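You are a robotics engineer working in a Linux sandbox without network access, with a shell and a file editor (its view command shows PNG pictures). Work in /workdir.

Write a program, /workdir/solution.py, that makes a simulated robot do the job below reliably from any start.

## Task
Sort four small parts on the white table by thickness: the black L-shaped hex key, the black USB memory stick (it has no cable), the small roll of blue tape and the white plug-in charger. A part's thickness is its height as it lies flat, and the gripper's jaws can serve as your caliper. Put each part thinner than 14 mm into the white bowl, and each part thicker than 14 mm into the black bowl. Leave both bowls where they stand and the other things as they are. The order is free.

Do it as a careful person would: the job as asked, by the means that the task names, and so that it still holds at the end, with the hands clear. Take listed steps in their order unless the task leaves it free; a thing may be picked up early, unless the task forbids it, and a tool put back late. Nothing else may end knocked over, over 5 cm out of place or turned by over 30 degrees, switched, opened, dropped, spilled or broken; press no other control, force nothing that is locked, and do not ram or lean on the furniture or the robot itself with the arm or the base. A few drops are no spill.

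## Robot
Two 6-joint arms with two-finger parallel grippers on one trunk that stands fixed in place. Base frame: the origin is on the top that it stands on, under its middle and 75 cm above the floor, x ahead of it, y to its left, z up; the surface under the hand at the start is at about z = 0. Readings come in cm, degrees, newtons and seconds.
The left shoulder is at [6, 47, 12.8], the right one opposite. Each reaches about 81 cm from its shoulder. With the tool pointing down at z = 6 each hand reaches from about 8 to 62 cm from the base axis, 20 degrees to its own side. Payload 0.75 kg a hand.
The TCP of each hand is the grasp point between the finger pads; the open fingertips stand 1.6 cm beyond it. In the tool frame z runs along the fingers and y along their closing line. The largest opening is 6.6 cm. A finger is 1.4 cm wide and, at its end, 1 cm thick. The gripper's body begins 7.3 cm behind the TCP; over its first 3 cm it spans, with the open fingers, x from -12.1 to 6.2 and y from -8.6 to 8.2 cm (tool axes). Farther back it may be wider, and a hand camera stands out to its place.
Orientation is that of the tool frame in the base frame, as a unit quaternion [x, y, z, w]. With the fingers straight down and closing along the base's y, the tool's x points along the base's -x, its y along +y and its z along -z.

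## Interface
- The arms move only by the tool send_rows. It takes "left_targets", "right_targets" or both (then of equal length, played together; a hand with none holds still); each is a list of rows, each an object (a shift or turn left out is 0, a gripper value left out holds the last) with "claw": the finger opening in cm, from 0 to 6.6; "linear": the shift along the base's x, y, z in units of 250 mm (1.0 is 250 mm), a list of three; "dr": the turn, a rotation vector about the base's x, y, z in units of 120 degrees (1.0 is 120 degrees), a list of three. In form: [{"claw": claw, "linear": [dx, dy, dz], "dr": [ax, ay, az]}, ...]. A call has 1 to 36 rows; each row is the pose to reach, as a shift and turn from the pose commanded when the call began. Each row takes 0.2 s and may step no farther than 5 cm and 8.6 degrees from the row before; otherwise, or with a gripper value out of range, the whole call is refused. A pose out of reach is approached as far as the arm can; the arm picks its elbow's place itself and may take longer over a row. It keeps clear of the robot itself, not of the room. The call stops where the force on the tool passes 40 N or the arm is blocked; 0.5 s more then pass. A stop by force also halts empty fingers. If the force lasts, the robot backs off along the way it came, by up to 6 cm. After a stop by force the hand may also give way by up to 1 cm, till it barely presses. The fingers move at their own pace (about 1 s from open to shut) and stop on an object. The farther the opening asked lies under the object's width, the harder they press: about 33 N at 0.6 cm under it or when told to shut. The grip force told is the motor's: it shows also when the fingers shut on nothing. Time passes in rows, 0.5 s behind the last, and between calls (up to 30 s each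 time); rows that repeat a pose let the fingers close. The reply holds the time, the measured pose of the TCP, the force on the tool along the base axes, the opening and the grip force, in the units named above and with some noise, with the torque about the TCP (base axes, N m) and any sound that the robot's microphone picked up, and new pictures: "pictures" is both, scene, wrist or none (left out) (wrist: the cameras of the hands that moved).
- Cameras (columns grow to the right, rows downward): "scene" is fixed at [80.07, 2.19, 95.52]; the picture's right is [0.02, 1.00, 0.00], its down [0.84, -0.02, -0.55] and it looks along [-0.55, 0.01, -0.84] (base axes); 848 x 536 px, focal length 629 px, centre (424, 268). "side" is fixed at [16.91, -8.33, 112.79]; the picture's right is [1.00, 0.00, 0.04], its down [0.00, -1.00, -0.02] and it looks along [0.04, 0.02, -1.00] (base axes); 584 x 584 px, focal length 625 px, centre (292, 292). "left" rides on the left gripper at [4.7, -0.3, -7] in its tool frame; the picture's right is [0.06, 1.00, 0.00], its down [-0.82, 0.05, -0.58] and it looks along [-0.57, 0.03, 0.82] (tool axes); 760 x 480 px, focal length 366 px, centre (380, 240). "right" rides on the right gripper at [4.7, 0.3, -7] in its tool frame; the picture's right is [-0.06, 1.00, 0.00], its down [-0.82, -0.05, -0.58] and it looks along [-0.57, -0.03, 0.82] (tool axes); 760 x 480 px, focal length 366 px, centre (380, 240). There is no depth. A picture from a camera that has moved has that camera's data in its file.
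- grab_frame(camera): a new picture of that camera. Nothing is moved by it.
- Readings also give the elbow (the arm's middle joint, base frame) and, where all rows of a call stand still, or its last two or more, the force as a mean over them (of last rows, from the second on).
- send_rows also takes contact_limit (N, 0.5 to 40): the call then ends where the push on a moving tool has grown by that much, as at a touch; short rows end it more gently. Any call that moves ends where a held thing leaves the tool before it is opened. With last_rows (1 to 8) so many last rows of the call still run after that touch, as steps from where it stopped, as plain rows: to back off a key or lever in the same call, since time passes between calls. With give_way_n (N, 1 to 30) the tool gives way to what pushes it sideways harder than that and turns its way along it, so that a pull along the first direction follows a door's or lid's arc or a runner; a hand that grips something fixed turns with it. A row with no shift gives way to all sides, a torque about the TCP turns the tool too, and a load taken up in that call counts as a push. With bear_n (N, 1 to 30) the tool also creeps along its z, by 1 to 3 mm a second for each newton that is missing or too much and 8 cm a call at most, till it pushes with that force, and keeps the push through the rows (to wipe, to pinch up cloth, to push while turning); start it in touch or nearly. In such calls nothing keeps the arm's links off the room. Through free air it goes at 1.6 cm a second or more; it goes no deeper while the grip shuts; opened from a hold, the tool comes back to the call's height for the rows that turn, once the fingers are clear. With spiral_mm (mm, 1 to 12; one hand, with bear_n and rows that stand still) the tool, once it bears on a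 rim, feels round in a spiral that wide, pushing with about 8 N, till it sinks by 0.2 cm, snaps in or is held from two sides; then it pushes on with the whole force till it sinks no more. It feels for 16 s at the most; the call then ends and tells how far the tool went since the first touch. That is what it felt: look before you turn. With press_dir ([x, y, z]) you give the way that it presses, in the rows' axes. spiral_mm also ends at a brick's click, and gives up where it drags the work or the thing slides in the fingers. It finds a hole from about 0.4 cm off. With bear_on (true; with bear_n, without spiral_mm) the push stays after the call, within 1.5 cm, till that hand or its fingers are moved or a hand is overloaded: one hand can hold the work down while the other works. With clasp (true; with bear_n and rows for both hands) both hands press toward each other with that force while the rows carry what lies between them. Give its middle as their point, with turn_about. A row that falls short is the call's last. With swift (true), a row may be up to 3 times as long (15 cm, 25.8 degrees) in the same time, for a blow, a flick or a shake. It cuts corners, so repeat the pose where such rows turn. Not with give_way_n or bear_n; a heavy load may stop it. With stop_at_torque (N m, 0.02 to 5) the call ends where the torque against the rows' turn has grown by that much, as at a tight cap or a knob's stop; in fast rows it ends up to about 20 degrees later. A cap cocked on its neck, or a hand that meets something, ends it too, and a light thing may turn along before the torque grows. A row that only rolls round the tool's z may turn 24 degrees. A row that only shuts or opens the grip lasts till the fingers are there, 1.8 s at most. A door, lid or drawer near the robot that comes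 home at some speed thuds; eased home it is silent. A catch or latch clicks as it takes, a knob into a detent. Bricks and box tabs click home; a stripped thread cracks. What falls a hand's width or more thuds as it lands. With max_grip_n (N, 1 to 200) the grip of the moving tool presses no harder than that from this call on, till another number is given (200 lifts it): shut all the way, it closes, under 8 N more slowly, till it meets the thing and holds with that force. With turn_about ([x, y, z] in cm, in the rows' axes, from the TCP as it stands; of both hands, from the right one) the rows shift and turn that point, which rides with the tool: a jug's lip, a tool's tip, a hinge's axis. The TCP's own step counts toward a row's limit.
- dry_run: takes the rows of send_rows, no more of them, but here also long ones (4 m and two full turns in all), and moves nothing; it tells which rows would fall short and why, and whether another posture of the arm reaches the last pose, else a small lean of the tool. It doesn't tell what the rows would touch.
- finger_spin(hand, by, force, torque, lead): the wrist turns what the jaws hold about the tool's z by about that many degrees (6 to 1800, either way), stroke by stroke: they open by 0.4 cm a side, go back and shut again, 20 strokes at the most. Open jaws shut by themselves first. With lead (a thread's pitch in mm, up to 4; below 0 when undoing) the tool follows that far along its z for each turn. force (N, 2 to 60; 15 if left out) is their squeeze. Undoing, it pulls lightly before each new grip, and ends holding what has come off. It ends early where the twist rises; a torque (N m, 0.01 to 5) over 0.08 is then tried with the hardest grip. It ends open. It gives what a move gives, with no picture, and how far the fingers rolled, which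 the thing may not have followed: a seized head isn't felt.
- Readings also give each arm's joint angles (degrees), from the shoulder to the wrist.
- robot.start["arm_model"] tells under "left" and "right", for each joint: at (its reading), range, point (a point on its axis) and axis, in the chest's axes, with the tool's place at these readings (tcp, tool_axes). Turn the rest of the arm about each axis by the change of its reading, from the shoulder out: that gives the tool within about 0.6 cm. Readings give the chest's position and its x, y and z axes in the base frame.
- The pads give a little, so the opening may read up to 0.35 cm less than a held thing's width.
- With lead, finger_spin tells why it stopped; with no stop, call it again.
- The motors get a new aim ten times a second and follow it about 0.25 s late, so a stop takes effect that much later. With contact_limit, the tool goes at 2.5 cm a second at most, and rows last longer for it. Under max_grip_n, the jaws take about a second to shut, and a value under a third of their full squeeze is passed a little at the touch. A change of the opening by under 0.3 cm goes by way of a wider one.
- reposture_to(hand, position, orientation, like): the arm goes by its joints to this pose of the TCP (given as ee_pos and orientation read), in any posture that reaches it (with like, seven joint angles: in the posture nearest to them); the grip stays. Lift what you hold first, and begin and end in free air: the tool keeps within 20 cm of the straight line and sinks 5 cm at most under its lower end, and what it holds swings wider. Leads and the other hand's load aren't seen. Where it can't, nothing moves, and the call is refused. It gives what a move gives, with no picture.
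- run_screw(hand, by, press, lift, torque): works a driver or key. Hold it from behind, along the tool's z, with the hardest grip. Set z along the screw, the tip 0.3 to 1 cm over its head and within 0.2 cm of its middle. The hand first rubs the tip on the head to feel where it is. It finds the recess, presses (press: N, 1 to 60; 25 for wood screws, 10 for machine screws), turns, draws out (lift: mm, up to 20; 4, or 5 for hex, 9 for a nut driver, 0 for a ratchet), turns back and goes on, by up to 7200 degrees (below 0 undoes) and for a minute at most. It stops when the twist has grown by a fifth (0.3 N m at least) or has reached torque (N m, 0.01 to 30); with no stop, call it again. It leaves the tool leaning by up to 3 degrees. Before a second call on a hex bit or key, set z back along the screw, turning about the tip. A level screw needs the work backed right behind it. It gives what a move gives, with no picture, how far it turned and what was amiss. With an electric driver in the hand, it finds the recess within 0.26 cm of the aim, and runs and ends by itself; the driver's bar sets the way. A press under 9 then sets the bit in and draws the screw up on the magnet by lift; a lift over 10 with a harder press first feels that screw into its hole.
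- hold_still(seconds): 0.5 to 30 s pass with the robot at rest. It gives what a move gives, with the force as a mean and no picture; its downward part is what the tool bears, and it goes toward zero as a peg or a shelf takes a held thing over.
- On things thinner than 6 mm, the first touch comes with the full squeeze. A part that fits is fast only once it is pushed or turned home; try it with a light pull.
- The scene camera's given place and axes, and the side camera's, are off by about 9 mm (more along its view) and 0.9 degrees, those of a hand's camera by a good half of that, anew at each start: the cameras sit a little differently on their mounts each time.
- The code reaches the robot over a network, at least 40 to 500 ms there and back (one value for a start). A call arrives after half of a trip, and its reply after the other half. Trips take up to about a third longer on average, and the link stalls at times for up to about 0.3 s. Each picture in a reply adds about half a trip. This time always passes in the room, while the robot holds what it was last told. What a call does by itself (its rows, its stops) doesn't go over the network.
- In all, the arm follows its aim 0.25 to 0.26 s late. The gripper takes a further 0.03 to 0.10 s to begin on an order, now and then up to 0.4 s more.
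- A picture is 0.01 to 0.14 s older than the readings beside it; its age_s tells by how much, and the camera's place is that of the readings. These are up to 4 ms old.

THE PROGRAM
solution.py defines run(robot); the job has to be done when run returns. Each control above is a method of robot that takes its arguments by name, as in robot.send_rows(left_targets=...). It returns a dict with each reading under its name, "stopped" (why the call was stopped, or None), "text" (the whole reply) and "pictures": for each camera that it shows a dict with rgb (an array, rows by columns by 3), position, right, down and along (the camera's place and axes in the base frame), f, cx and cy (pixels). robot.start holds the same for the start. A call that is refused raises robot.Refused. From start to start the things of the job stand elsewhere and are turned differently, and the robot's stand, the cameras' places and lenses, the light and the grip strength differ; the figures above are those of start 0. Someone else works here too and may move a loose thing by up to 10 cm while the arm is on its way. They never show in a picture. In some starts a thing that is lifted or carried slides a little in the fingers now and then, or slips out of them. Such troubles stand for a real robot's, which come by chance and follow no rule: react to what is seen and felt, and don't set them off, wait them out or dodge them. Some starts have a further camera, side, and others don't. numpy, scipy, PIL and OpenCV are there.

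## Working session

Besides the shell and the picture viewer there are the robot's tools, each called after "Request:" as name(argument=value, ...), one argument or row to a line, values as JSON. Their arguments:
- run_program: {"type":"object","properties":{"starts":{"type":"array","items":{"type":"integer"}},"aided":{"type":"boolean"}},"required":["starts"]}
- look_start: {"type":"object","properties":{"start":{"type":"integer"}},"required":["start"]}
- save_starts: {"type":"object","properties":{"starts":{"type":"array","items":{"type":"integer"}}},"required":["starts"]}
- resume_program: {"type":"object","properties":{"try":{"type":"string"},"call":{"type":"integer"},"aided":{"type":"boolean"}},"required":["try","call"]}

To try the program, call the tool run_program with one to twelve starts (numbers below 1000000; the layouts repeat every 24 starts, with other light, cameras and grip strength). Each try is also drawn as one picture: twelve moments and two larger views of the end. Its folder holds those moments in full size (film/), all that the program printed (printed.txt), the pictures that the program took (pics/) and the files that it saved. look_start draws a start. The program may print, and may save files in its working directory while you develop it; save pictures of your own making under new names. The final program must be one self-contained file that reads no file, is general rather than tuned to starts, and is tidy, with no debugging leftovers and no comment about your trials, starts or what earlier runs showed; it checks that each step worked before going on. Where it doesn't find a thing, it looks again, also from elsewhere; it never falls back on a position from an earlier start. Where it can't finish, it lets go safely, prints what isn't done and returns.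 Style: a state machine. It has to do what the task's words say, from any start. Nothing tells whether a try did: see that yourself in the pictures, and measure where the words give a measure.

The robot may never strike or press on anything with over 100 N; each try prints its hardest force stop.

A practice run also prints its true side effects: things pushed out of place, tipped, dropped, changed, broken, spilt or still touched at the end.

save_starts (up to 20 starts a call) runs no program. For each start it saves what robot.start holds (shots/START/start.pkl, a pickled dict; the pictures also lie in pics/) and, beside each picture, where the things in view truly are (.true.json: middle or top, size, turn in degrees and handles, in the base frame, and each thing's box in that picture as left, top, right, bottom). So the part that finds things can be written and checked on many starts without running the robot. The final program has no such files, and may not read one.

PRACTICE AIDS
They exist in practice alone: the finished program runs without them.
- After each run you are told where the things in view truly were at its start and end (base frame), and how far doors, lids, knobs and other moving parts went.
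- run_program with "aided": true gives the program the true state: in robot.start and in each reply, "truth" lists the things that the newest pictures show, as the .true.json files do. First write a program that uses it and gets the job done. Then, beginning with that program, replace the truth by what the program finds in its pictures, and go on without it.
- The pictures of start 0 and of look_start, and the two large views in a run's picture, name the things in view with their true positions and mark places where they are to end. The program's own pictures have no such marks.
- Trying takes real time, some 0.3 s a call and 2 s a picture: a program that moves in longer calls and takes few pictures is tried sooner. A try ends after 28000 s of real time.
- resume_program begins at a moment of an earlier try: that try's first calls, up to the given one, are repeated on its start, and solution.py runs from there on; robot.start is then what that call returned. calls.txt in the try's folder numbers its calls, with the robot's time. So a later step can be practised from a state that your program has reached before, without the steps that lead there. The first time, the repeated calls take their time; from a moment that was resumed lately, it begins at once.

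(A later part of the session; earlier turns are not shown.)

```bash
cd /workdir/dev; cat m_view.py m_find.py
```

```text
# --------------------------------------------------------------------------------------
# Pictures
# --------------------------------------------------------------------------------------

def sample(image, pixels, border=cv2.BORDER_REPLICATE):
    """The image's values at these pixels (column, row)."""
    where = np.clip(pixels, -9, 9999).astype(np.float32).reshape(-1, pixels.shape[-2], 2)
    values = cv2.remap(image, where, None, cv2.INTER_LINEAR, borderMode=border)
    return values.reshape(pixels.shape[:-1] + image.shape[2:])


def finger_edge(side, gap):
    """The corners of one finger's outline as the hand camera sees it (tool frame)."""
    corners = np.array([[1.28, 1.42, -1.0], [0.77, 0.2, 1.62], [0.77, 0, 1.62],
                        [-0.21, 0, 1.62], [-1.19, 0.27, -1.0]])
    corners[:, 1] = side * (corners[:, 1] + gap / 2)
    return corners


class View:
    """A picture with its camera. A hand camera's view also knows where the fingers are."""

    def __init__(self, picture, body, hand=None, gap=MAX_GAP, mount=(0, 0, 0)):
        self.body, self.hand, self.gap = body, hand, gap
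        self.axes = np.array([picture["right"], picture["down"], picture["along"]], float)
        self.position = np.array(picture["position"], float)
        self.focal = picture["f"]
        self.centre = np.array([picture["cx"], picture["cy"]]) - 0.5
        rgb = cv2.GaussianBlur(np.asarray(picture["rgb"], np.float32), (0, 0), 0.8)
        self.free = np.ones(rgb.shape[:2], np.float32)
        self.enough = 0.35              # the share of an outline that has to be in view
        if hand is not None:
            self.position += hand.axes @ mount
            self.cover_fingers()
        grey = rgb.mean(axis=2)
        low, high = np.percentile(grey[self.free > 0], [70, 90])
        table = np.median(rgb[(grey >= low) & (grey <= high) & (self.free > 0)], axis=0)
        red, green, blue = cv2.split(rgb / np.maximum(table, 1))
        low, high = np.minimum(np.minimum(red, green), blue), np.maximum(np.maximum(red, green), blue)
        warmth = (red - blue) / (red + blue + 0.1)
        neutral = high - low < 0.12
        gloss = 0.0 if hand is None else 0.25           # from close up, black shows highlights this bright
        self.channels = {"dark": -np.log(high + 0.05), "black": -np.log(np.maximum(high, gloss) + 0.05),
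                         "white": np.log(low + 0.05),
                         "blue": np.clip(-warmth, 0, 0.4),
                         "cream": np.clip(cv2.GaussianBlur(warmth, (0, 0), 1.5), -0.02, 0.04)}
        masks = {"dark": neutral & (high < 0.68), "black": high < 0.5, "white": neutral & (low > 0.6),
                 "blue": warmth < -0.17, "cream": (high - low < 0.16) & (low > 0.6)}
        self.masks = {name: mask.astype(np.float32) for name, mask in masks.items()}

    def project(self, points):
        seen = (points - self.position) @ self.axes.T
        return self.centre + self.focal * seen[..., :2] / np.maximum(seen[..., 2:], 1e-3)

    def sees(self, pixels):
        return sample(self.free, pixels, cv2.BORDER_CONSTANT) > 0.99

    def share(self, channel, points):
        """The share of these points, of those in view, that have the channel's colour."""
        pixels = self.project(points)
        seen = self.sees(pixels)
        return float(sample(self.masks[channel], pixels)[seen].sum() / max(seen.sum(), 1))

    def clutter(self, points):
        """The share of these points that show something other than the white table."""
        pixels = self.project(points)
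        return float(np.mean(self.sees(pixels) & (sample(self.masks["white"], pixels) < 0.5)))

    def cover_fingers(self):
        for side in (-1, 1):
            _, _, near, far, root = self.project(self.hand.point(finger_edge(side, self.gap)))
            outward = np.array([side, 0])
            corners = [near + 900 * outward + [0, 130], near - 5 * outward - [0, 5],
                       far - 5 * outward, far + 9 * (root - far) - 5 * outward, [380 + 2000 * side, 2000]]
            cv2.fillPoly(self.free, [np.round(corners).astype(np.int32)], 0)

    def cover(self, points):
        """Leaves out what lies behind these points, such as a thing in the fingers."""
        hull = cv2.convexHull(np.round(self.project(points)).astype(np.int32))
        cv2.fillPoly(self.free, [hull], 0)
        cv2.polylines(self.free, [hull], True, 0, 30)
        self.enough = 0.22

    def plan(self, image, corner, size, height, scale):
        """The image as seen from above on a level plane; rows run along y, columns along x."""
        camera = np.array([[self.focal, 0, self.centre[0]], [0, self.focal, self.centre[1]], [0, 0, 1]])
        plane = np.column_stack([[1 / scale, 0, 0], [0, 1 / scale, 0],
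                                 np.r_[corner, height] - self.position])
        shape = tuple(int(n) for n in np.multiply(size, scale))
        warped = cv2.warpPerspective(image, camera @ self.axes @ plane, shape,
                                     flags=cv2.INTER_LINEAR | cv2.WARP_INVERSE_MAP)
        a, b, c = self.axes[2] @ plane
        warped[a * np.arange(shape[0]) + b * np.arange(shape[1])[:, None] + c < 1] = 0
        return warped


def find_mount(views):
    """How far a hand camera sits off its given place (tool frame), from the fingers' outline."""
    def contrast(view, offsets, width):
        points, runs = [], []
        for side in (-1, 1):
            corners = finger_edge(side, view.gap)
            for first in (0, 2, 3):
                run = corners[first + 1] - corners[first]
                points += [corners[first] + share * run for share in np.linspace(0.05, 0.95, 9)]
                runs += [-side * run] * 9
        points = np.array(points) - offsets[:, None]
        pixels = view.project(view.hand.point(points))
        run = view.project(view.hand.point(points + 0.01 * np.array(runs))) - pixels
        out = width * run[..., ::-1] * [1, -1] / np.linalg.norm(run, axis=-1, keepdims=True)
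        dark = view.channels["dark"]
        return np.tanh((sample(dark, pixels - out) - sample(dark, pixels + out)) / 0.7).mean(axis=1)

    best = np.zeros(3)
    for span, count, width in ((1.8, 19, 6.0), (0.25, 9, 3.0), (0.08, 7, 1.5)):
        offsets = best + np.array(list(itertools.product(np.linspace(-span, span, count), repeat=3)))
        scores = np.mean([contrast(view, offsets, width) for view in views], axis=0)
        best = offsets[np.argmax(scores)]
    return best


# --------------------------------------------------------------------------------------
# The things of the job, and finding them by their outlines
# --------------------------------------------------------------------------------------

@dataclass
class Grip:
    """Where the jaws take a thing, in its own frame: they close along across, over width.

    With no width, the shut jaws only press on its top there.
    """
    point: tuple
    across: float
    width: float
    cost: float = 0.0


@dataclass
class Look:
    """How a thing looks when it lies one way, in its own frame.

    The outline runs round its top (upper) and its foot (lower); inward points to the side
    where the channel is higher, by at least step. core holds points of the thing's own colour.
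    doubt is taken off the score of a way to lie that is rare.
    """
    channel: str
    step: float
    upper: np.ndarray
    lower: np.ndarray
    inward: np.ndarray
    core: np.ndarray
    period: float
    grips: list = field(default_factory=list)
    doubt: float = 0.0

    @property
    def height(self):
        return float(self.upper[:, 2].max())

    @property
    def radius(self):
        return float(np.linalg.norm(self.upper[:, :2], axis=1).max())

    @property
    def is_bowl(self):
        return not self.grips


def level(points, z):
    return np.column_stack([points, np.full(len(points), z)])


def circle(radius, count=48):
    return radius * unit(np.arange(count) * 360 / count).T


def trace(chains):
    """Points along counter-clockwise chains of corners, with their inward normals."""
    points, inward = [], []
    for spacing, *corners in chains:
        for a, b in zip(corners, corners[1:]):
            run = np.subtract(b, a)
            count = max(1, round(np.linalg.norm(run) / spacing))
            points += [a + run * (i + 0.5) / count for i in range(count)]
            inward += [unit(bearing(run) + 90)] * count
    return np.array(points), np.array(inward)


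def block_look(channel, step, length, width, foot, top, doubt=0.0):
    """A box. A slim one's ends count for more, as they tell it from a piece of the key's shaft."""
    x, y, cut = length / 2, width / 2, 0.12 * width
    close = 0.3 if width > 1 else 0.08
    points, inward = trace([(0.3, (cut - x, -y), (x - cut, -y)), (close, (x, cut - y), (x, y - cut)),
                            (0.3, (x - cut, y), (cut - x, y)), (close, (-x, y - cut), (-x, cut - y))])
    grips = [Grip((off * (x - 1), 0), 90, width, 3 * abs(off)) for off in (0, -1, 1)]
    return Look(channel, step, level(points, top), level(points, foot), inward,
                level(points * 0.7, top), 180, grips, doubt)


def key_look(side):
    """The hex key, its long leg along x and its short leg toward side * y."""
    points, inward = trace([(0.5, (3.75, 0.27), (-4.75, 0.27), (-4.75, -0.27), (3.9, -0.27)),
                            (0.25, (3.9, -0.27), (4.5, -0.02), (4.75, 0.6), (4.75, 3.3), (4.2, 3.3),
                             (4.2, 0.75), (3.75, 0.27))])
    points, inward = points * [1, side], inward * [1, side]
    outline = level(points, 0.25)
    grips = [Grip((x, 0), 90, 0.55, 0.4 * abs(x - 1)) for x in (-3.5, -2, -0.5, 1, 2.5)]
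    grips.append(Grip((4.48, 2.0 * side), 0, 0.55, 2.0))
    return Look("dark", 0.5, outline, outline, inward, level(points + 0.27 * inward, 0.25), 360, grips)


def tape_look():
    """The roll of tape; it is taken by its wall, with one finger in the hole."""
    outer, inner = circle(3.05, 40), circle(2.0, 20)
    return Look("blue", 0.08, level(np.r_[outer, inner], 1.9), np.r_[level(outer, 0), level(inner, 1.9)],
                np.r_[circle(-1, 40), circle(1, 20)], level(circle(2.5, 24), 1.9), 0,
                [Grip(tuple(2.4 * unit(angle)), angle, 1.35) for angle in range(0, 360, 20)])


def standing_tape_look():
    """The roll of tape on its edge, its axis along y."""
    arc = 3.05 * unit(np.linspace(15, 165, 12)).T
    sides = [(x, side * 0.95, z) for side in (-1, 1) for x, z in arc]
    ends = [(side * 3.05, y, 0) for side in (-1, 1) for y in (-0.6, -0.2, 0.2, 0.6)]
    inward = [(0, -np.sign(y)) for _, y, _ in sides] + [(-np.sign(x), 0) for x, _, _ in ends]
    outline, middle = np.array(sides + ends), np.array([0, 0, 3.05])
    return Look("blue", 0.08, middle + outline, middle + outline * [1, 1, -1], np.array(inward),
                middle + outline[:12] * [0.95, 0, 0.95], 180, [Grip((0, 0), 90, 1.9)], 0.04)


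def white_bowl_looks():
    """The white bowl shows by its bright thin rim, and as a disc creamier than the table."""
    rim, disc = level(np.r_[circle(7.7), circle(7.0)], 6.7), level(circle(7.45), 6.7)
    core = level(circle(6, 24), 6.7)
    return [Look("white", 0.03, rim, rim, np.r_[circle(-1), circle(1)], core, 0),
            Look("cream", 0.007, disc, disc, circle(-1), core, 0)]


def black_bowl_look():
    return Look("black", 0.4, level(circle(8.5), 6.8), level(circle(5.5), 0.5), circle(-1),
                level(circle(6.8, 24), 6.8), 0)


LOOKS = {
    "hex key": [key_look(1), key_look(-1)],
    "USB stick": [block_look("dark", 0.5, 4.45, 1.8, 0.2, 0.7)],
    "tape": [tape_look()],
    "charger": [block_look("white", 0.09, 4.4, 3.5, 0.4, 2.2)],
    "white bowl": white_bowl_looks(),
    "black bowl": [black_bowl_look()],
}
TUMBLED_LOOKS = {                   # how a part may come to rest after a fall
    "USB stick": [block_look("dark", 0.5, 4.45, 0.9, 0.2, 1.6, 0.04)],
    "tape": [standing_tape_look()],
    "charger": [block_look("white", 0.09, 4.4, 2.3, 0.4, 3.3, 0.04),
                block_look("white", 0.09, 3.5, 2.3, 0.4, 4.2, 0.06)],
}


@dataclass
class Sighting:
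    """A thing as found: score tells how well it fits, seen what share of its outline was in view."""
    look: Look
    place: np.ndarray
    yaw: float
    score: float = 0.0
    seen: float = 1.0

    def point(self, own):
        return self.place + np.asarray(own) @ spin(self.yaw)

    @property
    def outline(self):
        return lay_out(self.look.upper, np.r_[self.place, self.yaw, 1])

    @property
    def plain(self):
        """Whether this is beyond doubt."""
        return self.score > 0.74 if self.look.is_bowl else self.score > 0.8 and self.seen > 0.72


def lay_out(points, fits):
    """Own-frame points in the base frame, for one fit (x, y, yaw, size) or for each of many."""
    x, y, yaw, size = np.moveaxis(fits, -1, 0)[..., None]
    cos, sin = size * np.cos(np.radians(yaw)), size * np.sin(np.radians(yaw))
    return np.stack([x + cos * points[:, 0] - sin * points[:, 1],
                     y + sin * points[:, 0] + cos * points[:, 1], 0 * x + points[:, 2]], axis=-1)


def edge_contrast(view, look, fits, width, shift=0.0):
    """The contrast across each point of the outline, in steps, and which points are in view."""
    image, inward = view.channels[look.channel], level(look.inward, 0)

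    def across(outline):
        inner, outer = (view.project(lay_out(outline + (shift + w) * inward, fits))
                        for w in (width, -width))
        seen = view.sees(inner) & view.sees(outer)
        return np.where(seen, sample(image, inner) - sample(image, outer), 0), seen

    contrast, seen = across(look.upper)
    if look.lower is not look.upper:
        upper = lay_out(look.upper, fits)
        facing = np.sum((lay_out(look.upper + inward, fits) - upper) * (view.position - upper), axis=-1) < 0
        contrast = np.where(facing, np.maximum(contrast, across(look.lower)[0]), contrast)
    return contrast / look.step, seen


def colour_fit(view, look, fit):
    """The share of the thing's own colour in it, as far as it shows beside the robot's body."""
    core = lay_out(look.core, fit)
    core = core[~hidden(view.position, core, view.body, margin=1.2)]
    return view.share(look.channel, core) if len(core) > 0.22 * len(look.core) else 0.0


def bare_share(view, look, fit, seen):
    """The share of white table round the outline, leaving out the robot's body and its shade."""
    shares = []
    for edge in (look.upper, look.lower):
        ring = lay_out(edge - level(look.inward, 0), fit)
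        clear = seen & ~hidden(view.position, ring, view.body, margin=1.8)
        shares.append(view.share("white", ring[clear if clear.mean() > 0.3 else seen | ~seen.any()]))
    return max(shares)


def propose(view, look, centre, reach, yaws, count):
    """Rough fits: where the edges in a plan view run as the outline does."""
    scale = 4.0 if look.is_bowl else 5.0 if view.hand is None else 7.0
    margin = int(np.ceil(look.radius * scale)) + 1
    corner, size = centre - reach - margin / scale, 2 * (reach + margin / scale) * np.ones(2)
    plan, free = (view.plan(image, corner, size, look.upper[:, 2].mean(), 2 * scale)
                  for image in (view.channels[look.channel], view.free))
    free = cv2.erode(free, np.ones((9, 9)))[::2, ::2] > 0.99
    along_y, along_x = np.gradient(cv2.GaussianBlur(plan, (0, 0), 1.6)[::2, ::2])
    slope = (along_x + 1j * along_y) * free
    shape = [fft.next_fast_len(n) for n in slope.shape]
    spectrum = fft.fft2(slope / np.hypot(np.abs(slope), 0.3 * look.step), shape)
    best, best_yaw = np.full(slope.shape, -1, np.float32), np.zeros(slope.shape)
    for yaw in yaws:
        kernel = np.zeros(shape, np.complex64)
        columns, rows = np.round(look.upper[:, :2] @ spin(yaw) * scale).astype(int).T
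        np.add.at(kernel, (-rows, -columns), look.inward @ spin(yaw) @ [1, -1j] / len(rows))
        match = fft.ifft2(spectrum * fft.fft2(kernel)).real[:len(slope), :slope.shape[1]]
        best_yaw[match > best] = yaw
        best = np.maximum(best, match)
    peaks = (best == ndimage.maximum_filter(best, int(1.6 * scale))) & (best > 0.1)
    rows, columns = np.array(np.nonzero(peaks[margin:-margin, margin:-margin])) + margin
    fits = np.column_stack([corner + np.column_stack([columns, rows]) / scale,
                            best_yaw[rows, columns], np.ones(len(rows))])
    ranked = (fit for fit in fits[np.argsort(-best[rows, columns])]
              if view.share(look.channel, lay_out(look.core, fit)) > 0.25 and colour_fit(view, look, fit) > 0.4)
    return list(itertools.islice(ranked, count))


def refine(view, look, fit):
    """Fits the outline closely and rates it by its edges, its colour and the bare table round it."""
    pixel = np.linalg.norm(np.r_[fit[:2], look.height] - view.position) / view.focal
    width = max(1.4 * pixel, 0.35 if look.is_bowl else 0.1)
    steps = (-2, -1, 0, 1, 2)
    grid = np.array(list(itertools.product(steps, steps, steps if look.period else [0],
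                                           [0] if view.hand is None else steps)))
    for step in (0.25, 0.12, 0.06, 0.03):
        fits = fit + grid * [step, step, np.degrees(step / look.radius), 0.08 * step]
        contrast, _ = edge_contrast(view, look, fits, max(step, width))
        fit = fits[np.argmax(np.tanh(contrast / 2.5).sum(axis=1))]
    slack = look.radius * (0.02 if view.hand is None or look.is_bowl else 0.05)
    tries = [edge_contrast(view, look, fit, width, shift) for shift in np.linspace(-slack, slack, 5)]
    found = np.clip(np.max([contrast for contrast, _ in tries], axis=0), 0, 1)
    outline = lay_out(look.upper, fit)
    exposed = distance(outline, view.body) > 0.8
    seen = tries[2][1] & exposed & ~hidden(view.position, outline, view.body)
    score = found[seen].sum() / max(seen.sum(), view.enough * len(seen))
    score *= min(1, colour_fit(view, look, fit) / 0.75)
    if not look.is_bowl and look.channel != "blue":
        score *= min(1, bare_share(view, look, fit, seen) / 0.85) ** 2
    return Sighting(look, fit[:2], float(fit[2]), float(score) - look.doubt, seen.sum() / max(exposed.sum(), 1))


def search(view, looks, centre, reach, count=5):
    """Sightings of a thing within reach of centre (along x and y), the best first."""
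    sightings = []
    for look in looks:
        yaws = np.arange(0, look.period or 1, 30 / look.radius)
        fits = propose(view, look, np.asarray(centre, float), np.asarray(reach, float), yaws, count)
        sightings += [refine(view, look, fit) for fit in fits]
    return sorted(sightings, key=lambda sighting: -sighting.score)


def track(view, last, reach):
    """The best fit that lies about as the last sighting did, even if little of it is in view."""
    yaws = last.yaw + np.arange(-12, 13, 4) * bool(last.look.period)
    fits = propose(view, last.look, last.place, np.full(2, reach), np.unique(yaws), 4)
    sightings = [refine(view, last.look, fit) for fit in fits + [np.r_[last.place, last.yaw, 1]]]
    return max(sightings, key=lambda sighting: sighting.score - 0.05 * apart(sighting.place, last.place))


def area_in_bowl(view, bowl, channel):
    """How much of this colour lies in the bowl (cm2), thin highlights left out."""
    inside = np.zeros_like(view.free)
    rim = view.project(level(bowl.place + circle(bowl.look.radius - 1.2), bowl.look.height))
    cv2.fillPoly(inside, [np.round(rim).astype(np.int32)], 1)
    inside *= view.free
    coloured, least = view.masks[channel], 11
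    if channel == "dark" and inside.any():
        coloured, least = view.channels["dark"] > np.median(view.channels["dark"][inside > 0]) + 0.36, 3
    found = (view.plan(coloured * inside, bowl.place - 9, (18, 18), 2.0, 10) > 0.5).astype(np.uint8)
    patch = cv2.getStructuringElement(cv2.MORPH_ELLIPSE, (least, least))
    return cv2.morphologyEx(found, cv2.MORPH_OPEN, patch).sum() / 100
```

```bash
cd /workdir/dev; sed -n 1,400p m_job.py
```

```text
# --------------------------------------------------------------------------------------
# Planning and looking
# --------------------------------------------------------------------------------------

PARTS = ("charger", "tape", "USB stick", "hex key")
LIMIT = 1.4                         # thinner parts go into the white bowl, thicker into the black
TABLE = ((29, -4), (35, 54))        # the middle and the half sizes of the area within reach
CRUISE, HIGH = 16.0, 29.0           # the TCP's height on the way, and for a wide view
HOVER = 2.6                         # the fingertips over a part, for the last look
MARGIN, AMPLE = 2.2, 3.0            # the room round the hand that will just do, and that surely does
FARTHEST = 72.0                     # from a shoulder to a bowl that its hand can still serve
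MIDDLE = (22, 0)                    # where both arms work with ease
PLAY = 2.3                          # how much wider than a part the jaws open
LEANS = (0, 12, -12, 24, -24, 35, -35)
TILTS = list(itertools.product(LEANS, (0, 9, -9, 18, -18)))     # along and across the jaws
DRAG_COST = 7.0                     # a grasp has to be this poor before dragging is the better choice


@dataclass
class Bowl:
    rim: float
    height: float
    floor: float
    inner_foot: float

    def outside(self, place):
        return Post(place, self.rim - 2.5, self.rim, self.height)

    def wall(self, place):
        return Post(place, self.inner_foot, self.rim - 0.4, self.height, hollow=True)


BOWLS = {"white bowl": Bowl(7.5, 6.8, 1.1, 3.6), "black bowl": Bowl(8.55, 7.0, 0.7, 5.0)}


def bowl_for(thickness):
    return "white bowl" if thickness < LIMIT else "black bowl"


@dataclass
class Grasp:
    """One way to take a part, wherever it lies."""
    arm: Arm
    grip: Grip
    turn: float
    tilt: tuple
    gap: float

    @property
    def drags(self):
        return self.grip.width == 0

    @property
    def rise(self):
        """How high the upper fingertip meets the part when the lower one has touched the table."""
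        return (self.gap + self.grip.width) / 2 * np.sin(np.radians(abs(self.tilt[1])))

    def depth(self, sighting):
        """How high above the part's foot the fingertips work."""
        return sighting.look.height if self.drags else 0.0

    def pose(self, sighting, height):
        """The hand on its way to the grip, with its fingertips at this height."""
        yaw = sighting.yaw + self.grip.across + self.turn
        pose = Pose(np.zeros(3), yaw, np.array(self.tilt, float) @ spin(yaw))
        low = min(height, self.depth(sighting) + SHEER)
        return pose.shifted(np.r_[sighting.point(self.grip.point), low] - pose.point(TIPS)).backed(height - low)


class Cell:
    """The robot at its table: what is known to stand where, and how to get about and look."""

    def __init__(self, robot):
        self.robot = robot
        self.arms = [Arm(robot, "left"), Arm(robot, "right")]
        self.arm = self.arms[0]     # the arm at work; the other one is parked
        shoulders = [arm.shoulder for arm in self.arms]
        self.body, self.keep_out = robot_body(shoulders), keep_out(shoulders)
        self.looks = dict(LOOKS)    # how each thing may look by now
        self.known = {}             # each thing's latest sighting
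        self.load = None            # the held part's outline (tool frame)
        self.view = None            # the latest view from a hand
        self.fixed_views = []

    @property
    def bowls(self):
        """The known bowls as obstacles."""
        return [bowl.outside(self.known[name].place) for name, bowl in BOWLS.items() if name in self.known]

    def search(self, view, name, centre, reach):
        """Sightings of the thing on the table; what shows through a bowl's opening is not."""
        def in_bowl(place, bowl):
            at_rim = place + (view.position[:2] - place) * bowl.height / view.position[2]
            return apart(at_rim, bowl.centre) < bowl.top

        return [sighting for sighting in search(view, self.looks[name], centre, reach)
                if name in BOWLS or not any(in_bowl(sighting.place, bowl) for bowl in self.bowls)]

    def is_wedged(self, sighting):
        """Whether the part lies so near the robot's body or a bowl that it could catch there when lifted."""
        return min(distance(level(sighting.outline[:, :2], z), self.body + self.bowls).min() for z in (0, 6.5)) < 1.3

    def blindness(self, pose, points):
        """The share of the points that the body, or a bowl beside them, hides from the hand camera."""
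        bowls = [bowl for bowl in self.bowls if apart(bowl.centre, points.mean(axis=0)) > 3.5]
        return hidden(pose.point(LENS), points[distance(points, bowls) > -0.5], self.body + bowls).sum() / len(points)

    def room(self, poses, gap):
        """For each pose, the room between the hand and the robot's own body."""
        return clearance(poses, hand_points(gap), self.keep_out)

    def tightness(self, poses, gap):
        return np.maximum(0, MARGIN - self.room(poses, gap))

    def crowding(self, poses, gap):
        """What it costs that the hand comes close to the body or to a bowl in any of these poses."""
        to_bowls = clearance(poses, hand_points(gap), self.bowls).min()
        return 4 * self.tightness(poses, gap).max() + 3 * max(0, 1.6 - to_bowls) + 8 * max(0, 0.6 - to_bowls)

    def route(self, arm, goal, shun=None):
        """Waypoints up, across and down to the goal, round the mast and not over the bowl to shun."""
        def via(x, y):
            roll, z = (arm.roll(up) + arm.roll(over)) / 2, (up.place[2] + over.place[2]) / 2
            return arm.eased(Pose([x, y, z], arm.heading(np.array([x, y])) + roll))

        def trouble(poses):
            strain = sum(max(0, arm.stretch(pose) - REACH - 1) for pose in poses)
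            crossing = sum(max(0, BOWLS[shun].rim + 5 - apart(pose.place, self.known[shun].place))
                           for pose in poses) if shun in self.known else 0
            return 10 * (self.tightness(poses, MAX_GAP).sum() + strain) + 2 * crossing

        def cost(waypoints):
            poses = arm.path(waypoints)
            return trouble(poses) + len(poses)

        up, over = arm.eased(arm.aim.at_least(CRUISE)), arm.eased(goal.at_least(CRUISE))
        routes = [[up, over]]
        if trouble(arm.path(routes[0])) > trouble([up, over]) + 1:
            routes += [[up, via(x, y), over] for x in (14, 21, 28, 36, 44) for y in range(-36, 37, 9)]
        return min(routes, key=cost) + [goal]

    def in_reach(self, arm, goal, gap):
        """The robot judges by the present opening, so where the room is tight that is set first."""
        self.use(arm)
        if self.load is None and self.room([goal], MAX_GAP)[0] < AMPLE and abs(arm.gap - gap) > 0.3:
            arm.set_gap(gap)
        return arm.can_reach(self.route(arm, goal), gap)

    def travel(self, goal, gap=None, shun=None):
        """Goes to the goal; the fingers move only once the hand is up."""
        arm = self.arm
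        if apart(arm.aim.place, goal.place) < 5 and abs(wrap(goal.yaw - arm.aim.yaw)) < 25:
            arm.move(goal, gap=gap, step=2.5)
            return
        up, *across = self.route(arm, goal, shun)
        if up.place[2] > arm.aim.place[2] + 1:
            arm.move(up, step=3.0)
        arm.move(*across, gap=gap, step=4.0 if self.load is None else 3.0)

    def park(self):
        self.travel(Pose([30, self.arm.shoulder[1], 28], 0), gap=MAX_GAP)

    def use(self, arm):
        if arm is not self.arm:
            self.park()
            self.arm = arm

    def picture(self, camera):
        return self.robot.grab_frame(camera=camera)["pictures"][camera]

    def look(self):
        arm = self.arm
        self.view = View(self.picture(arm.name), self.body, arm.pose, arm.gap, arm.mount)
        if self.load is not None:
            self.view.cover(arm.pose.point(self.load))
        return self.view

    def calibrate(self):
        """Parks both arms and finds out where their cameras truly sit."""
        for self.arm in self.arms:
            views = [View(self.robot.start["pictures"][self.arm.name], self.body, self.arm.pose, self.arm.gap)]
            self.park()
            self.arm.mount = find_mount(views + [self.look()])

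    def overlook(self):
        """Takes new pictures with the fixed cameras, with an empty hand out of their way."""
        if self.load is None:
            self.park()
        self.fixed_views = [View(self.picture(camera), self.body)
                            for camera in ("scene", "side") if camera in self.robot.start["pictures"]]

    def leads(self, name, least=0.45):
        """Where the fixed cameras suggest that the thing is, the likeliest place first."""
        def rating(sighting):
            return sighting.score * min(1, sighting.seen / 0.7)

        def support(lead):
            return rating(lead) / 10 + sum(
                max((rating(other) ** 2 for other in sightings if apart(other.place, lead.place) < 5), default=0)
                for sightings in found)

        found = [self.search(view, name, *TABLE) for view in self.fixed_views]
        leads = []
        for lead in sorted(itertools.chain(*found), key=support, reverse=True):
            if rating(lead) > least and all(apart(lead.place, other.place) > 5 for other in leads):
                leads.append(lead)
        return leads

    def arm_cost(self, arm, bowl):
        """How ill the arm suits work that ends at this bowl."""
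        distance = apart(arm.shoulder, self.known[bowl].place) if bowl in self.known else 0
        return 0.15 * max(0, distance - 52) + 12 * (distance > FARTHEST) + 0.5 * (arm is not self.arm)

    def look_at(self, place, height, bowl, shun=None):
        """Brings a hand camera over the place and takes a picture there."""
        options = []
        for arm, roll, back in itertools.product(self.arms if self.load is None else [self.arm],
                                                 (0, 45, -45, 90, -90, 135, -135), (0.25 * height, 0)):
            yaw = arm.heading(place) + roll
            pose = arm.eased(Pose(np.r_[place - back * unit(yaw), height], yaw))
            blind = self.blindness(pose, level(place + circle(4, 12), 1))
            cost = (3 * self.tightness([pose], MAX_GAP)[0] + 4 * blind + np.linalg.norm(pose.lean) / 10
                    + abs(roll) / 90 + (back == 0) + self.arm_cost(arm, bowl))
            if arm.stretch(pose) <= REACH:
                options.append((cost, arm, pose))
        for _, arm, pose in sorted(options, key=lambda option: option[0])[:6]:
            if self.in_reach(arm, pose, MAX_GAP):
                self.travel(pose, MAX_GAP if self.load is None else None, shun)
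                return self.look()
        return None

    def spot(self, name, place, height, bowl, shun=None, lenient=False):
        """Looks for the thing round the place; what is not seen plainly gets a second, closer look."""
        for second in (False, True):
            view = self.look_at(place, height, bowl, shun)
            found = self.search(view, name, place, np.full(2, 11 if lenient else height)) if view else []
            if not found or found[0].score < (0.5 if lenient else 0.62):
                return False
            best = found[0]
            if (best.plain or lenient and second) and height == CRUISE and apart(best.place, place) < 7:
                self.known[name] = best
                return True
            place, height = best.place, CRUISE
        return False

    def places_to_search(self, name):
        """Where to look, from what height, and whether a faint likeness will do.

        First where the thing was last, at fresh leads and under the rim of a bowl close by; then
        again where it was, in case it lies against something else; at last all over the table.
        """
        last = [self.known[name].place] if name in self.known else []
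        for place in last:
            yield place, CRUISE, False
            yield place, HIGH, False
        self.overlook()
        for lead in self.leads(name)[:4]:
            yield lead.place, CRUISE, False
        rims = [spot for place in last for bowl in self.bowls if name in PARTS and apart(place, bowl.centre) < 15
                for spot in sorted(bowl.centre + circle(bowl.top, 6), key=lambda spot: apart(spot, place))]
        for place in rims:
            yield place, CRUISE, False
        for place in last + rims:
            yield place, CRUISE, True
        for y, x in itertools.product((-34, -14, 8, 30), (14, 32, 50)):
            yield np.array([x, y], float), HIGH, False

    def find(self, name, bowl, shun=None):
        """Finds the thing with a hand camera; bowl is where the hand has to go afterwards."""
        for place, height, lenient in self.places_to_search(name):
            if self.spot(name, place, height, bowl, shun, lenient):
                return
        self.known.pop(name, None)
        raise Setback(f"the {name} was not found")

    def follow(self, part, reach):
        """Looks at the part again from where the hand is; tells whether it lies within reach of its place."""
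        view, last = self.look(), self.known[part]
        for name in BOWLS:
            if apart(self.known[name].place, last.place) < 18:
                bowl = track(view, self.known[name], 3.0)
                if bowl.score > 0.85:
                    self.known[name] = bowl
        near = track(view, last, reach)
        if near.score > 0.93 and near.seen > 0.72:
            self.known[part] = near
            return True
        found = self.search(view, part, last.place, (13, 13))
        if found and found[0].plain and found[0].score > near.score + 0.05:
            self.known[part] = found[0]
            return False
        if near.score < min(0.62, 0.8 * last.score):
            raise Setback(f"the {part} is no longer in sight")
        self.known[part] = near
        return True

    def vantage(self, pose, gap):
        """A pose and opening that show more of a part: farther back and wide open, if there is room."""
        for back in (2.4, 1.2, 0):
            backed = self.arm.eased(pose.shifted(np.r_[-back * unit(pose.yaw), 0]))
            if self.room([backed], MAX_GAP)[0] > AMPLE:
                return backed, MAX_GAP
        return self.arm.eased(pose), gap

    def grasp_cost(self, grasp, sighting):
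        """What speaks against the grasp from the room round it."""
        arm, depth = grasp.arm, grasp.depth(sighting)
        poses = [grasp.pose(sighting, height) for height in (depth, depth + SHEER, 4, 6.5, 9)]
        stretch = arm.stretch(poses[2])
        if stretch > REACH + 1 or abs(arm.roll(poses[0])) > MAX_ROLL:
            return np.inf
        feet = np.array([(x, side * (grasp.gap / 2 + y), TIPS[2])
                         for x in (-0.9, 0, 0.9) for y in (0, 0.7, 1.4) for side in (-1, 1)])
        feet = poses[0].point(feet)
        feet = feet[np.linalg.norm(feet[:, :2] - sighting.place, axis=1) > 2.0 * (sighting.look.period == 0)]
        cluttered = 0 if grasp.drags else self.view.clutter(feet)
        return (self.crowding(poses + [arm.eased(poses[0].at_least(CRUISE))], grasp.gap) + 8 * cluttered
                + 3 * self.blindness(poses[2], sighting.outline[::4]) + abs(arm.roll(poses[0])) / 120
                + 0.3 * max(0, stretch - REACH + 3))

    def ranked(self, grasps, sighting, bowl, failed):
        """Costs and grasps from best to worst; the room round one is weighed only once it could be the next."""
        def own_cost(grasp):
            repeated = sum(grasp.grip == other.grip and grasp.turn == other.turn for other in failed)
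            return (grasp.grip.cost + abs(grasp.tilt[0]) / 12 + abs(grasp.tilt[1]) / 5 + 1.5 * repeated
                    + grasp.grip.width + PLAY - grasp.gap + self.arm_cost(grasp.arm, bowl)
                    + grasp.drags * (DRAG_COST - 2 * len(failed)))

        queue = sorted((own_cost(grasp), False, number) for number, grasp in enumerate(grasps))
        while queue and np.isfinite(queue[0][0]):
            cost, weighed, number = heapq.heappop(queue)
            if weighed:
                yield cost, grasps[number]
            else:
                heapq.heappush(queue, (cost + self.grasp_cost(grasps[number], sighting), True, number))

    def plan_grasp(self, part, bowl, failed):
        """The best grasp that the robot can reach or, where all are poor, a way to drag the part."""
        sighting = self.known[part]
        look = sighting.look
        holds = [Grasp(arm, grip, turn, tilt, grip.width + play) for arm, grip, turn, tilt, play
                 in itertools.product(self.arms, look.grips, (90, -90), TILTS, (PLAY, 1.5))]
        holds = [grasp for grasp in holds if grasp.rise < 0.6 * look.height + 0.1]
        presses = [Grip(grip.point, 0, 0, grip.cost / 2) for grip in look.grips[::len(look.grips) // 7 + 1]]
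        drags = [Grasp(arm, grip, turn, (lean, 0), PLAY) for arm, grip, turn, lean
                 in itertools.product(self.arms, presses, range(0, 360, 30), LEANS)]
        for _, grasp in heapq.merge(*(itertools.islice(self.ranked(grasps, sighting, bowl, failed), 25)
                                      for grasps in (holds, drags)), key=lambda option: option[0]):
            lowest = grasp.pose(sighting, grasp.depth(sighting) - 0.6)
            if self.in_reach(grasp.arm, lowest, grasp.gap):
                return grasp
        raise Setback(f"no grasp of the {part} is in reach")

    def space(self, part, spot):
        """How well the spot suits the part: clear of all else and of the table's back edge, and easy to reach."""
        others = [apart(spot, sighting.place) - sighting.look.radius
                  for name, sighting in self.known.items() if name != part]
        to_body = distance(np.r_[spot, 1.0], self.keep_out)
        return min(others + [to_body - 2, spot[0], 8.0]) - 0.1 * apart(spot, MIDDLE)

    def way_out(self, part):
        """The shift that draws the part into the open, with the hand clear of the bowls on its way."""
        def merit(shift):
            poses = [self.arm.pose.shifted([*share * shift, 0]) for share in (0.3, 0.6, 1)]
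            swept = level(np.concatenate([outline + share * shift for share in (0.6, 1)]), 0)
            return self.space(part, place + shift) - self.crowding(poses, self.arm.gap) - 4 * self.view.clutter(swept)

        place, outline = self.known[part].place, self.known[part].outline[:, :2]
        return max(circle(6.5, 18), key=merit)

    def plan_release(self, name, pile):
        """The pose that holds the load low in the bowl, over what lies there; None if out of reach."""
        arm, bowl, centre = self.arm, BOWLS[name], self.known[name].place
        heading = arm.heading(centre)
        points = np.r_[hand_points(arm.gap + 2), self.load]
        for lean in range(0, 43, 6):
            pose = Pose(np.zeros(3), heading, lean * unit(heading))
            load = pose.point(self.load)
            middle = (load.min(axis=0) + load.max(axis=0))[:2] / 2
            pose = pose.shifted(np.r_[centre - middle, bowl.floor + pile + 0.5 - load[:, 2].min()])
            while clearance([pose], points, [bowl.wall(centre)])[0] < 0.8:
                pose = pose.raised(0.4)
            if arm.stretch(pose) < REACH - 1 and arm.can_reach([pose], arm.gap + 2):
                return pose
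        return None


# --------------------------------------------------------------------------------------
# The state machine
# --------------------------------------------------------------------------------------

MAX_ATTEMPTS = 7


class State(Enum):
    SURVEY = auto()
    CHOOSE = auto()
    FIND = auto()
```

```bash
cd /workdir/dev; sed -n 401,900p m_job.py; cat wrap.py
```

```text
    APPROACH = auto()
    DRAG = auto()
    FEEL_TOP = auto()
    STRADDLE = auto()
    SEIZE = auto()
    CARRY = auto()
    RELEASE = auto()
    SET_DOWN = auto()
    CONFIRM = auto()
    RECOVER = auto()
    INSPECT = auto()
    FINISH = auto()
    END = auto()


class Sorter:
    """Each state is the method of its name: it does one step, checks it and returns the next state."""

    def __init__(self, robot):
        self.cell = Cell(robot)
        self.part = None
        self.grasp = None
        self.top = None                 # the fingertips' height on the part's top
        self.readings = {part: [] for part in PARTS}
        self.thickness = {}
        self.failed = {part: [] for part in PARTS}      # grasps that did not work out where it lies
        self.attempts = Counter()
        self.done = set()
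        self.areas = Counter()          # how much of each colour each bowl has shown
        self.inspections = 0

    def run(self):
        state = State.SURVEY
        while state is not State.END:
            try:
                state = getattr(self, state.name.lower())()
            except Setback as setback:
                print(f"{state.name.lower()}: {setback}")
                self.attempts[state] += 1
                stuck = state in (State.SURVEY, State.RECOVER, State.INSPECT) and self.attempts[state] > 3
                state = State.FINISH if stuck else State.SURVEY if state is State.SURVEY else State.RECOVER

    @property
    def arm(self):
        return self.cell.arm

    @property
    def sighting(self):
        return self.cell.known[self.part]

    @property
    def bowl(self):
        """The part's bowl; until it is measured, the one that its looks suggest."""
        return bowl_for(self.thickness.get(self.part, LOOKS[self.part][0].height))

    @property
    def wrong_bowl(self):
        return next(name for name in BOWLS if name != self.bowl)

    def holding(self):
        return self.cell.load is not None and self.arm.gap > min(0.4 * self.grasp.grip.width, 0.6)

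    def check_hold(self):
        if not self.holding():
            raise Setback(f"the {self.part} slipped out")

    def over_part(self, height):
        return self.grasp.pose(self.sighting, self.sighting.look.height + height)

    def on_top(self):
        return self.grasp.pose(self.sighting, 0).raised(self.sighting.look.height)

    def withdraw(self):
        """Backs out along the fingers, then rises to the cruising height."""
        out = self.arm.aim.backed(9 - self.arm.aim.place[2])
        self.arm.move(out, self.arm.eased(out.at_least(CRUISE)), step=2.0)

    def note_thickness(self, reading):
        """Takes a clear reading that fits the picture, or one that an upright hand repeats; else a setback."""
        clear = abs(reading - LIMIT) > 0.25 and abs(reading - self.sighting.look.height) < 0.45
        upright = np.hypot(*self.grasp.tilt) < 16
        repeats = upright and any(abs(reading - earlier) < 0.15 for earlier in self.readings[self.part])
        self.readings[self.part].append(reading)
        if reading < 0.2 or not (clear or repeats):
            raise Setback(f"doubtful reading of {10 * reading:.0f} mm for the {self.part}")
        self.thickness[self.part] = reading
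        print(f"{self.part}: {10 * reading:.0f} mm thick, for the {self.bowl}")

    def survey(self):
        cell = self.cell
        if not cell.fixed_views:
            cell.calibrate()
        cell.overlook()
        for name in LOOKS:
            for lead in cell.leads(name)[:1]:
                cell.known[name] = lead
        for name in BOWLS:
            cell.find(name, name)
        return State.CHOOSE

    def choose(self):
        left = [part for part in PARTS if part not in self.done and self.attempts[part] < MAX_ATTEMPTS]
        if not left:
            return State.INSPECT
        self.part = min(left, key=lambda part: self.attempts[part] // 3)
        return State.FIND

    def find(self):
        self.attempts[self.part] += 1
        for name in BOWLS:
            if name not in self.cell.known:
                self.cell.find(name, name)
        self.cell.find(self.part, self.bowl)
        return State.APPROACH

    def approach(self):
        """Comes down over the part in two stages, and begins anew if it turns out to lie elsewhere."""
        cell, self.top = self.cell, None
        for _ in range(4):
            self.grasp = cell.plan_grasp(self.part, self.bowl, self.failed[self.part])
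            cell.travel(*cell.vantage(self.over_part(7.0), self.grasp.gap))
            planned = cell.grasp_cost(self.grasp, self.sighting)
            if not cell.follow(self.part, 3.0) or cell.grasp_cost(self.grasp, self.sighting) > planned + 2.5:
                continue
            self.arm.move(self.arm.eased(self.over_part(6.5)), self.over_part(HOVER), gap=self.grasp.gap, step=1.2)
            if cell.follow(self.part, 1.5):
                if self.grasp.drags:
                    return State.DRAG
                slim = self.grasp.grip.width < 1
                return State.STRADDLE if slim or self.part in self.thickness else State.FEEL_TOP
            self.arm.move(self.arm.eased(self.arm.aim.backed(4.5)))
        raise Setback(f"the {self.part} does not stay in one place")

    def drag(self):
        """Draws a part that the open jaws cannot get at into the open, under the shut fingertips."""
        arm = self.arm
        shift = self.cell.way_out(self.part)
        arm.set_gap(0)
        arm.touch(self.on_top())
        arm.wipe(shift)
        self.withdraw()
        self.cell.known[self.part] = Sighting(self.sighting.look, self.sighting.place + shift, 0)
        self.failed[self.part].clear()
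        return State.CHOOSE

    def feel_top(self):
        """The first half of a depth measure: the shut jaws rest on the part's top."""
        self.arm.set_gap(0)
        self.top = self.arm.touch(self.on_top())
        self.arm.move(self.arm.eased(self.over_part(6.5)), step=1.5)
        self.arm.move(self.over_part(HOVER), gap=self.grasp.gap, step=1.0)
        if self.cell.follow(self.part, 1.5):
            return State.STRADDLE
        raise Setback(f"the {self.part} has moved")

    def straddle(self):
        """The second half: the open jaws go down round the part and rest on the table."""
        table = self.arm.touch(self.over_part(-self.sighting.look.height))
        if self.top is not None:
            self.note_thickness(self.top - table)
        return State.SEIZE

    def seize(self):
        """Shuts the jaws; the hex key's shaft is as high as it is wide, so they read its thickness."""
        arm, width = self.arm, self.grasp.grip.width
        arm.set_gap(0)
        slack = 1.6 if self.part in self.thickness else 0.7        # a part that has fallen may lie any way up
        if not max(0.15, width - slack) < arm.gap < width + slack:
            raise Setback(f"the jaws stopped at {10 * arm.gap:.0f} mm on the {self.part}")
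        if self.part not in self.thickness:
            self.note_thickness(arm.gap)
        outline = self.sighting.outline
        corners = np.r_[outline, level(outline[:, :2], arm.pose.tip_height(arm.gap))]
        self.cell.load = (corners - arm.pose.place) @ arm.pose.axes
        if self.cell.is_wedged(self.sighting):
            arm.move(arm.aim.raised(0.4), arm.aim.shifted([*self.cell.way_out(self.part), 1.0]), step=0.8)
        arm.move(arm.aim.raised(3.5), step=1.0)
        self.check_hold()
        return State.CARRY

    def carry(self):
        if apart(self.arm.shoulder, self.cell.known[self.bowl].place) > FARTHEST + 3:
            return State.SET_DOWN
        self.cell.find(self.bowl, self.bowl, shun=self.wrong_bowl)
        self.check_hold()
        return State.RELEASE

    def release(self):
        arm = self.arm
        pile = sum(self.thickness[part] for part in self.done if bowl_for(self.thickness[part]) == self.bowl)
        pose = self.cell.plan_release(self.bowl, pile)
        if pose is None:
            return State.SET_DOWN
        arm.move(arm.eased(pose.at_least(CRUISE - 1.5)), step=2.0)
        arm.move(pose.raised(1.5), step=1.5)
        arm.nudge(pose)
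        self.check_hold()
        self.let_go()
        return State.CONFIRM

    def let_go(self):
        arm = self.arm
        self.cell.load = None
        self.cell.looks[self.part] = LOOKS[self.part] + TUMBLED_LOOKS.get(self.part, [])
        self.cell.known[self.part] = Sighting(self.sighting.look, arm.pose.place[:2], 0)
        arm.set_gap(max(arm.gap, self.grasp.grip.width) + 1.9)
        arm.move(arm.eased(arm.aim.at_least(CRUISE)), step=2.0)

    def set_down(self):
        """Lays the part on a free spot that both arms reach."""
        cell, arm = self.cell, self.arm
        spots = itertools.product((16, 20, 24, 28), range(-12, 13, 4))
        spot = max(spots, key=lambda spot: cell.space(self.part, spot))
        yaw = arm.heading(np.array(spot))
        pose = Pose([*spot, 0], yaw, np.array(self.grasp.tilt, float) @ spin(yaw))
        pose = pose.raised(-pose.point(cell.load)[:, 2].min())
        cell.travel(pose.raised(3.0), shun=self.wrong_bowl)
        arm.touch(pose)
        self.let_go()
        return State.CHOOSE

    def confirm(self):
        """The part is in its bowl if that shows more of the part's colour than it did before."""
        cell, channel = self.cell, self.sighting.look.channel
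        cell.find(self.bowl, self.bowl)
        area = area_in_bowl(cell.view, cell.known[self.bowl], channel)
        if area > self.areas[self.bowl, channel] + 2.0:
            self.areas[self.bowl, channel] = area
            self.done.add(self.part)
        else:
            print(f"the {self.part} does not show in the {self.bowl}")
        return State.CHOOSE

    def recover(self):
        """Gets the hand clear after a setback, and finds out what became of a carried part."""
        cell, arm = self.cell, self.arm
        if cell.load is not None:
            arm.set_gap(0)
        if self.holding():
            self.attempts["load"] += 1
            arm.move(arm.eased(arm.aim.at_least(CRUISE)), step=2.0)
            return State.CARRY if self.attempts["load"] % 3 else State.SET_DOWN
        if cell.load is not None:
            near_bowl = self.bowl in cell.known and apart(arm.pose.place, cell.known[self.bowl].place) < 18
            self.let_go()
            return State.CONFIRM if near_bowl else State.CHOOSE
        if arm.aim.place[2] < CRUISE - 1:
            self.failed[self.part].append(self.grasp)
            if arm.gap > 0.1:
                arm.set_gap(max(arm.gap, self.grasp.gap))
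            self.withdraw()
        return State.CHOOSE

    def inspect(self):
        """Makes sure that no part that counts as sorted still lies on the table."""
        cell = self.cell
        self.inspections += 1
        cell.overlook()
        for part in sorted(self.done):
            bowl = bowl_for(self.thickness[part])
            for lead in cell.leads(part, least=0.85)[:2]:
                if cell.spot(part, lead.place, CRUISE, bowl):
                    self.done.remove(part)
                    return State.CHOOSE if self.inspections < 3 else State.FINISH
        return State.FINISH

    def finish(self):
        try:
            if self.holding():
                self.set_down()
            self.cell.park()
        except Setback as setback:
            print(f"finish: {setback}")
        left = [part for part in PARTS if part not in self.done]
        print("not done: " + ", ".join(left) if left else "all four parts are sorted")
        return State.END


def run(robot):
    Sorter(robot).run()


# ---- development wrapper (never part of the final file) ----
import pickle as _pk, time as _tm
def run(robot):
    LOG=[]; TR=[]; T={t['name']:t for t in robot.start.get('truth',[])}
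    NM={'hex key':'hex key','USB stick':'usb stick','tape':'insulating tape','charger':'usb charger','white bowl':'cereal bowl','black bowl':'takeout bowl'}
    class R:
        start=robot.start; Refused=robot.Refused; n=0; t=0
        def __getattr__(s,k):
            f=getattr(robot,k)
            def g(**kw):
                r=f(**kw); R.n+=1; R.t=r.get('time_s',R.t)
                for t in r.get('truth') or []: T[t['name']]=t
                if k=='dry_run' and 'fall short' in r['text']: TR.append('      #dry: '+r['text'][:160])
                if k=='send_rows':
                    h=S.cell.arm.name
                    TR.append('      #%d t%.0f %s %s g%.2f F%s %s'%(R.n,R.t,h[0],np.round(r[h+'_ee_pos'],2).tolist(),r[h+'_finger_gap'],np.round(r[h+'_force']).tolist(),r['stopped'] or ''))
                    if 'sound' in r['text'] or 'thud' in r['text']: TR.append('    SOUND '+[l for l in r['text'].split('\n') if 'sound' in l or 'thud' in l][0][:200])
                return r
            return g
    if DROP_SIDE: R.start=dict(robot.start,pictures={k:v for k,v in robot.start['pictures'].items() if k!='side'})
    S=Sorter(R()); c=S.cell
    pic=c.picture
    def picture(cam):
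        p=pic(cam); a=c.arm
        LOG.append(dict(i=len(LOG),tag=cur[0],part=S.part,cam=cam,pic=dict(p,rgb=cv2.imencode('.jpg',p['rgb'],[1,97,cv2.IMWRITE_JPEG_SAMPLING_FACTOR,cv2.IMWRITE_JPEG_SAMPLING_FACTOR_444])[1]),truth=dict(T),pose=(a.reply[a.name+'_ee_pos'],a.reply[a.name+'_orientation']),gap=a.gap,mount=a.mount,load=c.load,found=[]))
        return p
    c.picture=picture; cur=['']
    se=search
    def search2(view,looks,*a,**k):
        name=next(n for n in LOOKS if LOOKS[n][0] is looks[0])
        f=se(view,looks,*a,**k); t=T.get(NM[name])
        tp=np.array(t['centre'][:2])+np.array({'hex key':[0,-1.5],'USB stick':[-.65,0],'charger':[-.75,0]}.get(name,[0,0]))@spin(t['yaw']) if t else np.zeros(2)
        TR.append('    p%d %s %s: '%(len(LOG)-1,'wrist' if view.hand else 'fixed',name)+' '.join('[L%d %.2f s%.2f e%s]'%([l is x.look for l in looks].index(True),x.score,x.seen,np.round(x.place-tp,1).tolist()) for x in f[:2]))
        if view.hand and f: LOG[-1]['found'].append((name,f[0].outline,f[0].score))
        return f
    globals()['search']=search2
    tk=track
    def track2(view,last,reach):
        x=tk(view,last,reach)
        TR.append('    p%d track %s: [%.2f s%.2f d%s]'%(len(LOG)-1,last.look.channel+('B' if last.look.is_bowl else ''),x.score,x.seen,np.round(x.place-last.place,1).tolist()))
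        if not last.look.is_bowl: LOG[-1]['found'].append(('t',x.outline,x.score))
        return x
    globals()['track']=track2
    sb=area_in_bowl
    def sb2(view,bowl,part):
        x=sb(view,bowl,part); TR.append('    p%d inbowl %s %.1f'%(len(LOG)-1,part,x)); return x
    globals()['area_in_bowl']=sb2
    for st in State:
        n=st.name.lower()
        if hasattr(S,n):
            def w(f=getattr(S,n),n=n):
                cur[0]=n; TR.append('%s %s #%d t%.0f'%(n.upper(),S.part,R.n,R.t))
                try: r=f()
                except Setback as e: TR.append('  SETBACK %s'%e); raise
                if n=='approach': g=S.grasp; TR.append('    grasp %s pt%s roll%.0f tilt%s gap%.1f cost%.1f'%(g.arm.name,np.round(g.grip.point,1).tolist(),g.arm.roll(g.arm.aim),g.tilt,g.gap,c.grasp_cost(g,S.sighting)))
                return r
            setattr(S,n,w)
    t0=_tm.process_time()
    try: S.run()
    finally:
        _pk.dump(LOG,open('log.pkl','wb')); open('trace.txt','w').write('\n'.join(TR)+'\n')
        print('cpu %.0f pics %d'%(_tm.process_time()-t0,len(LOG)))
```

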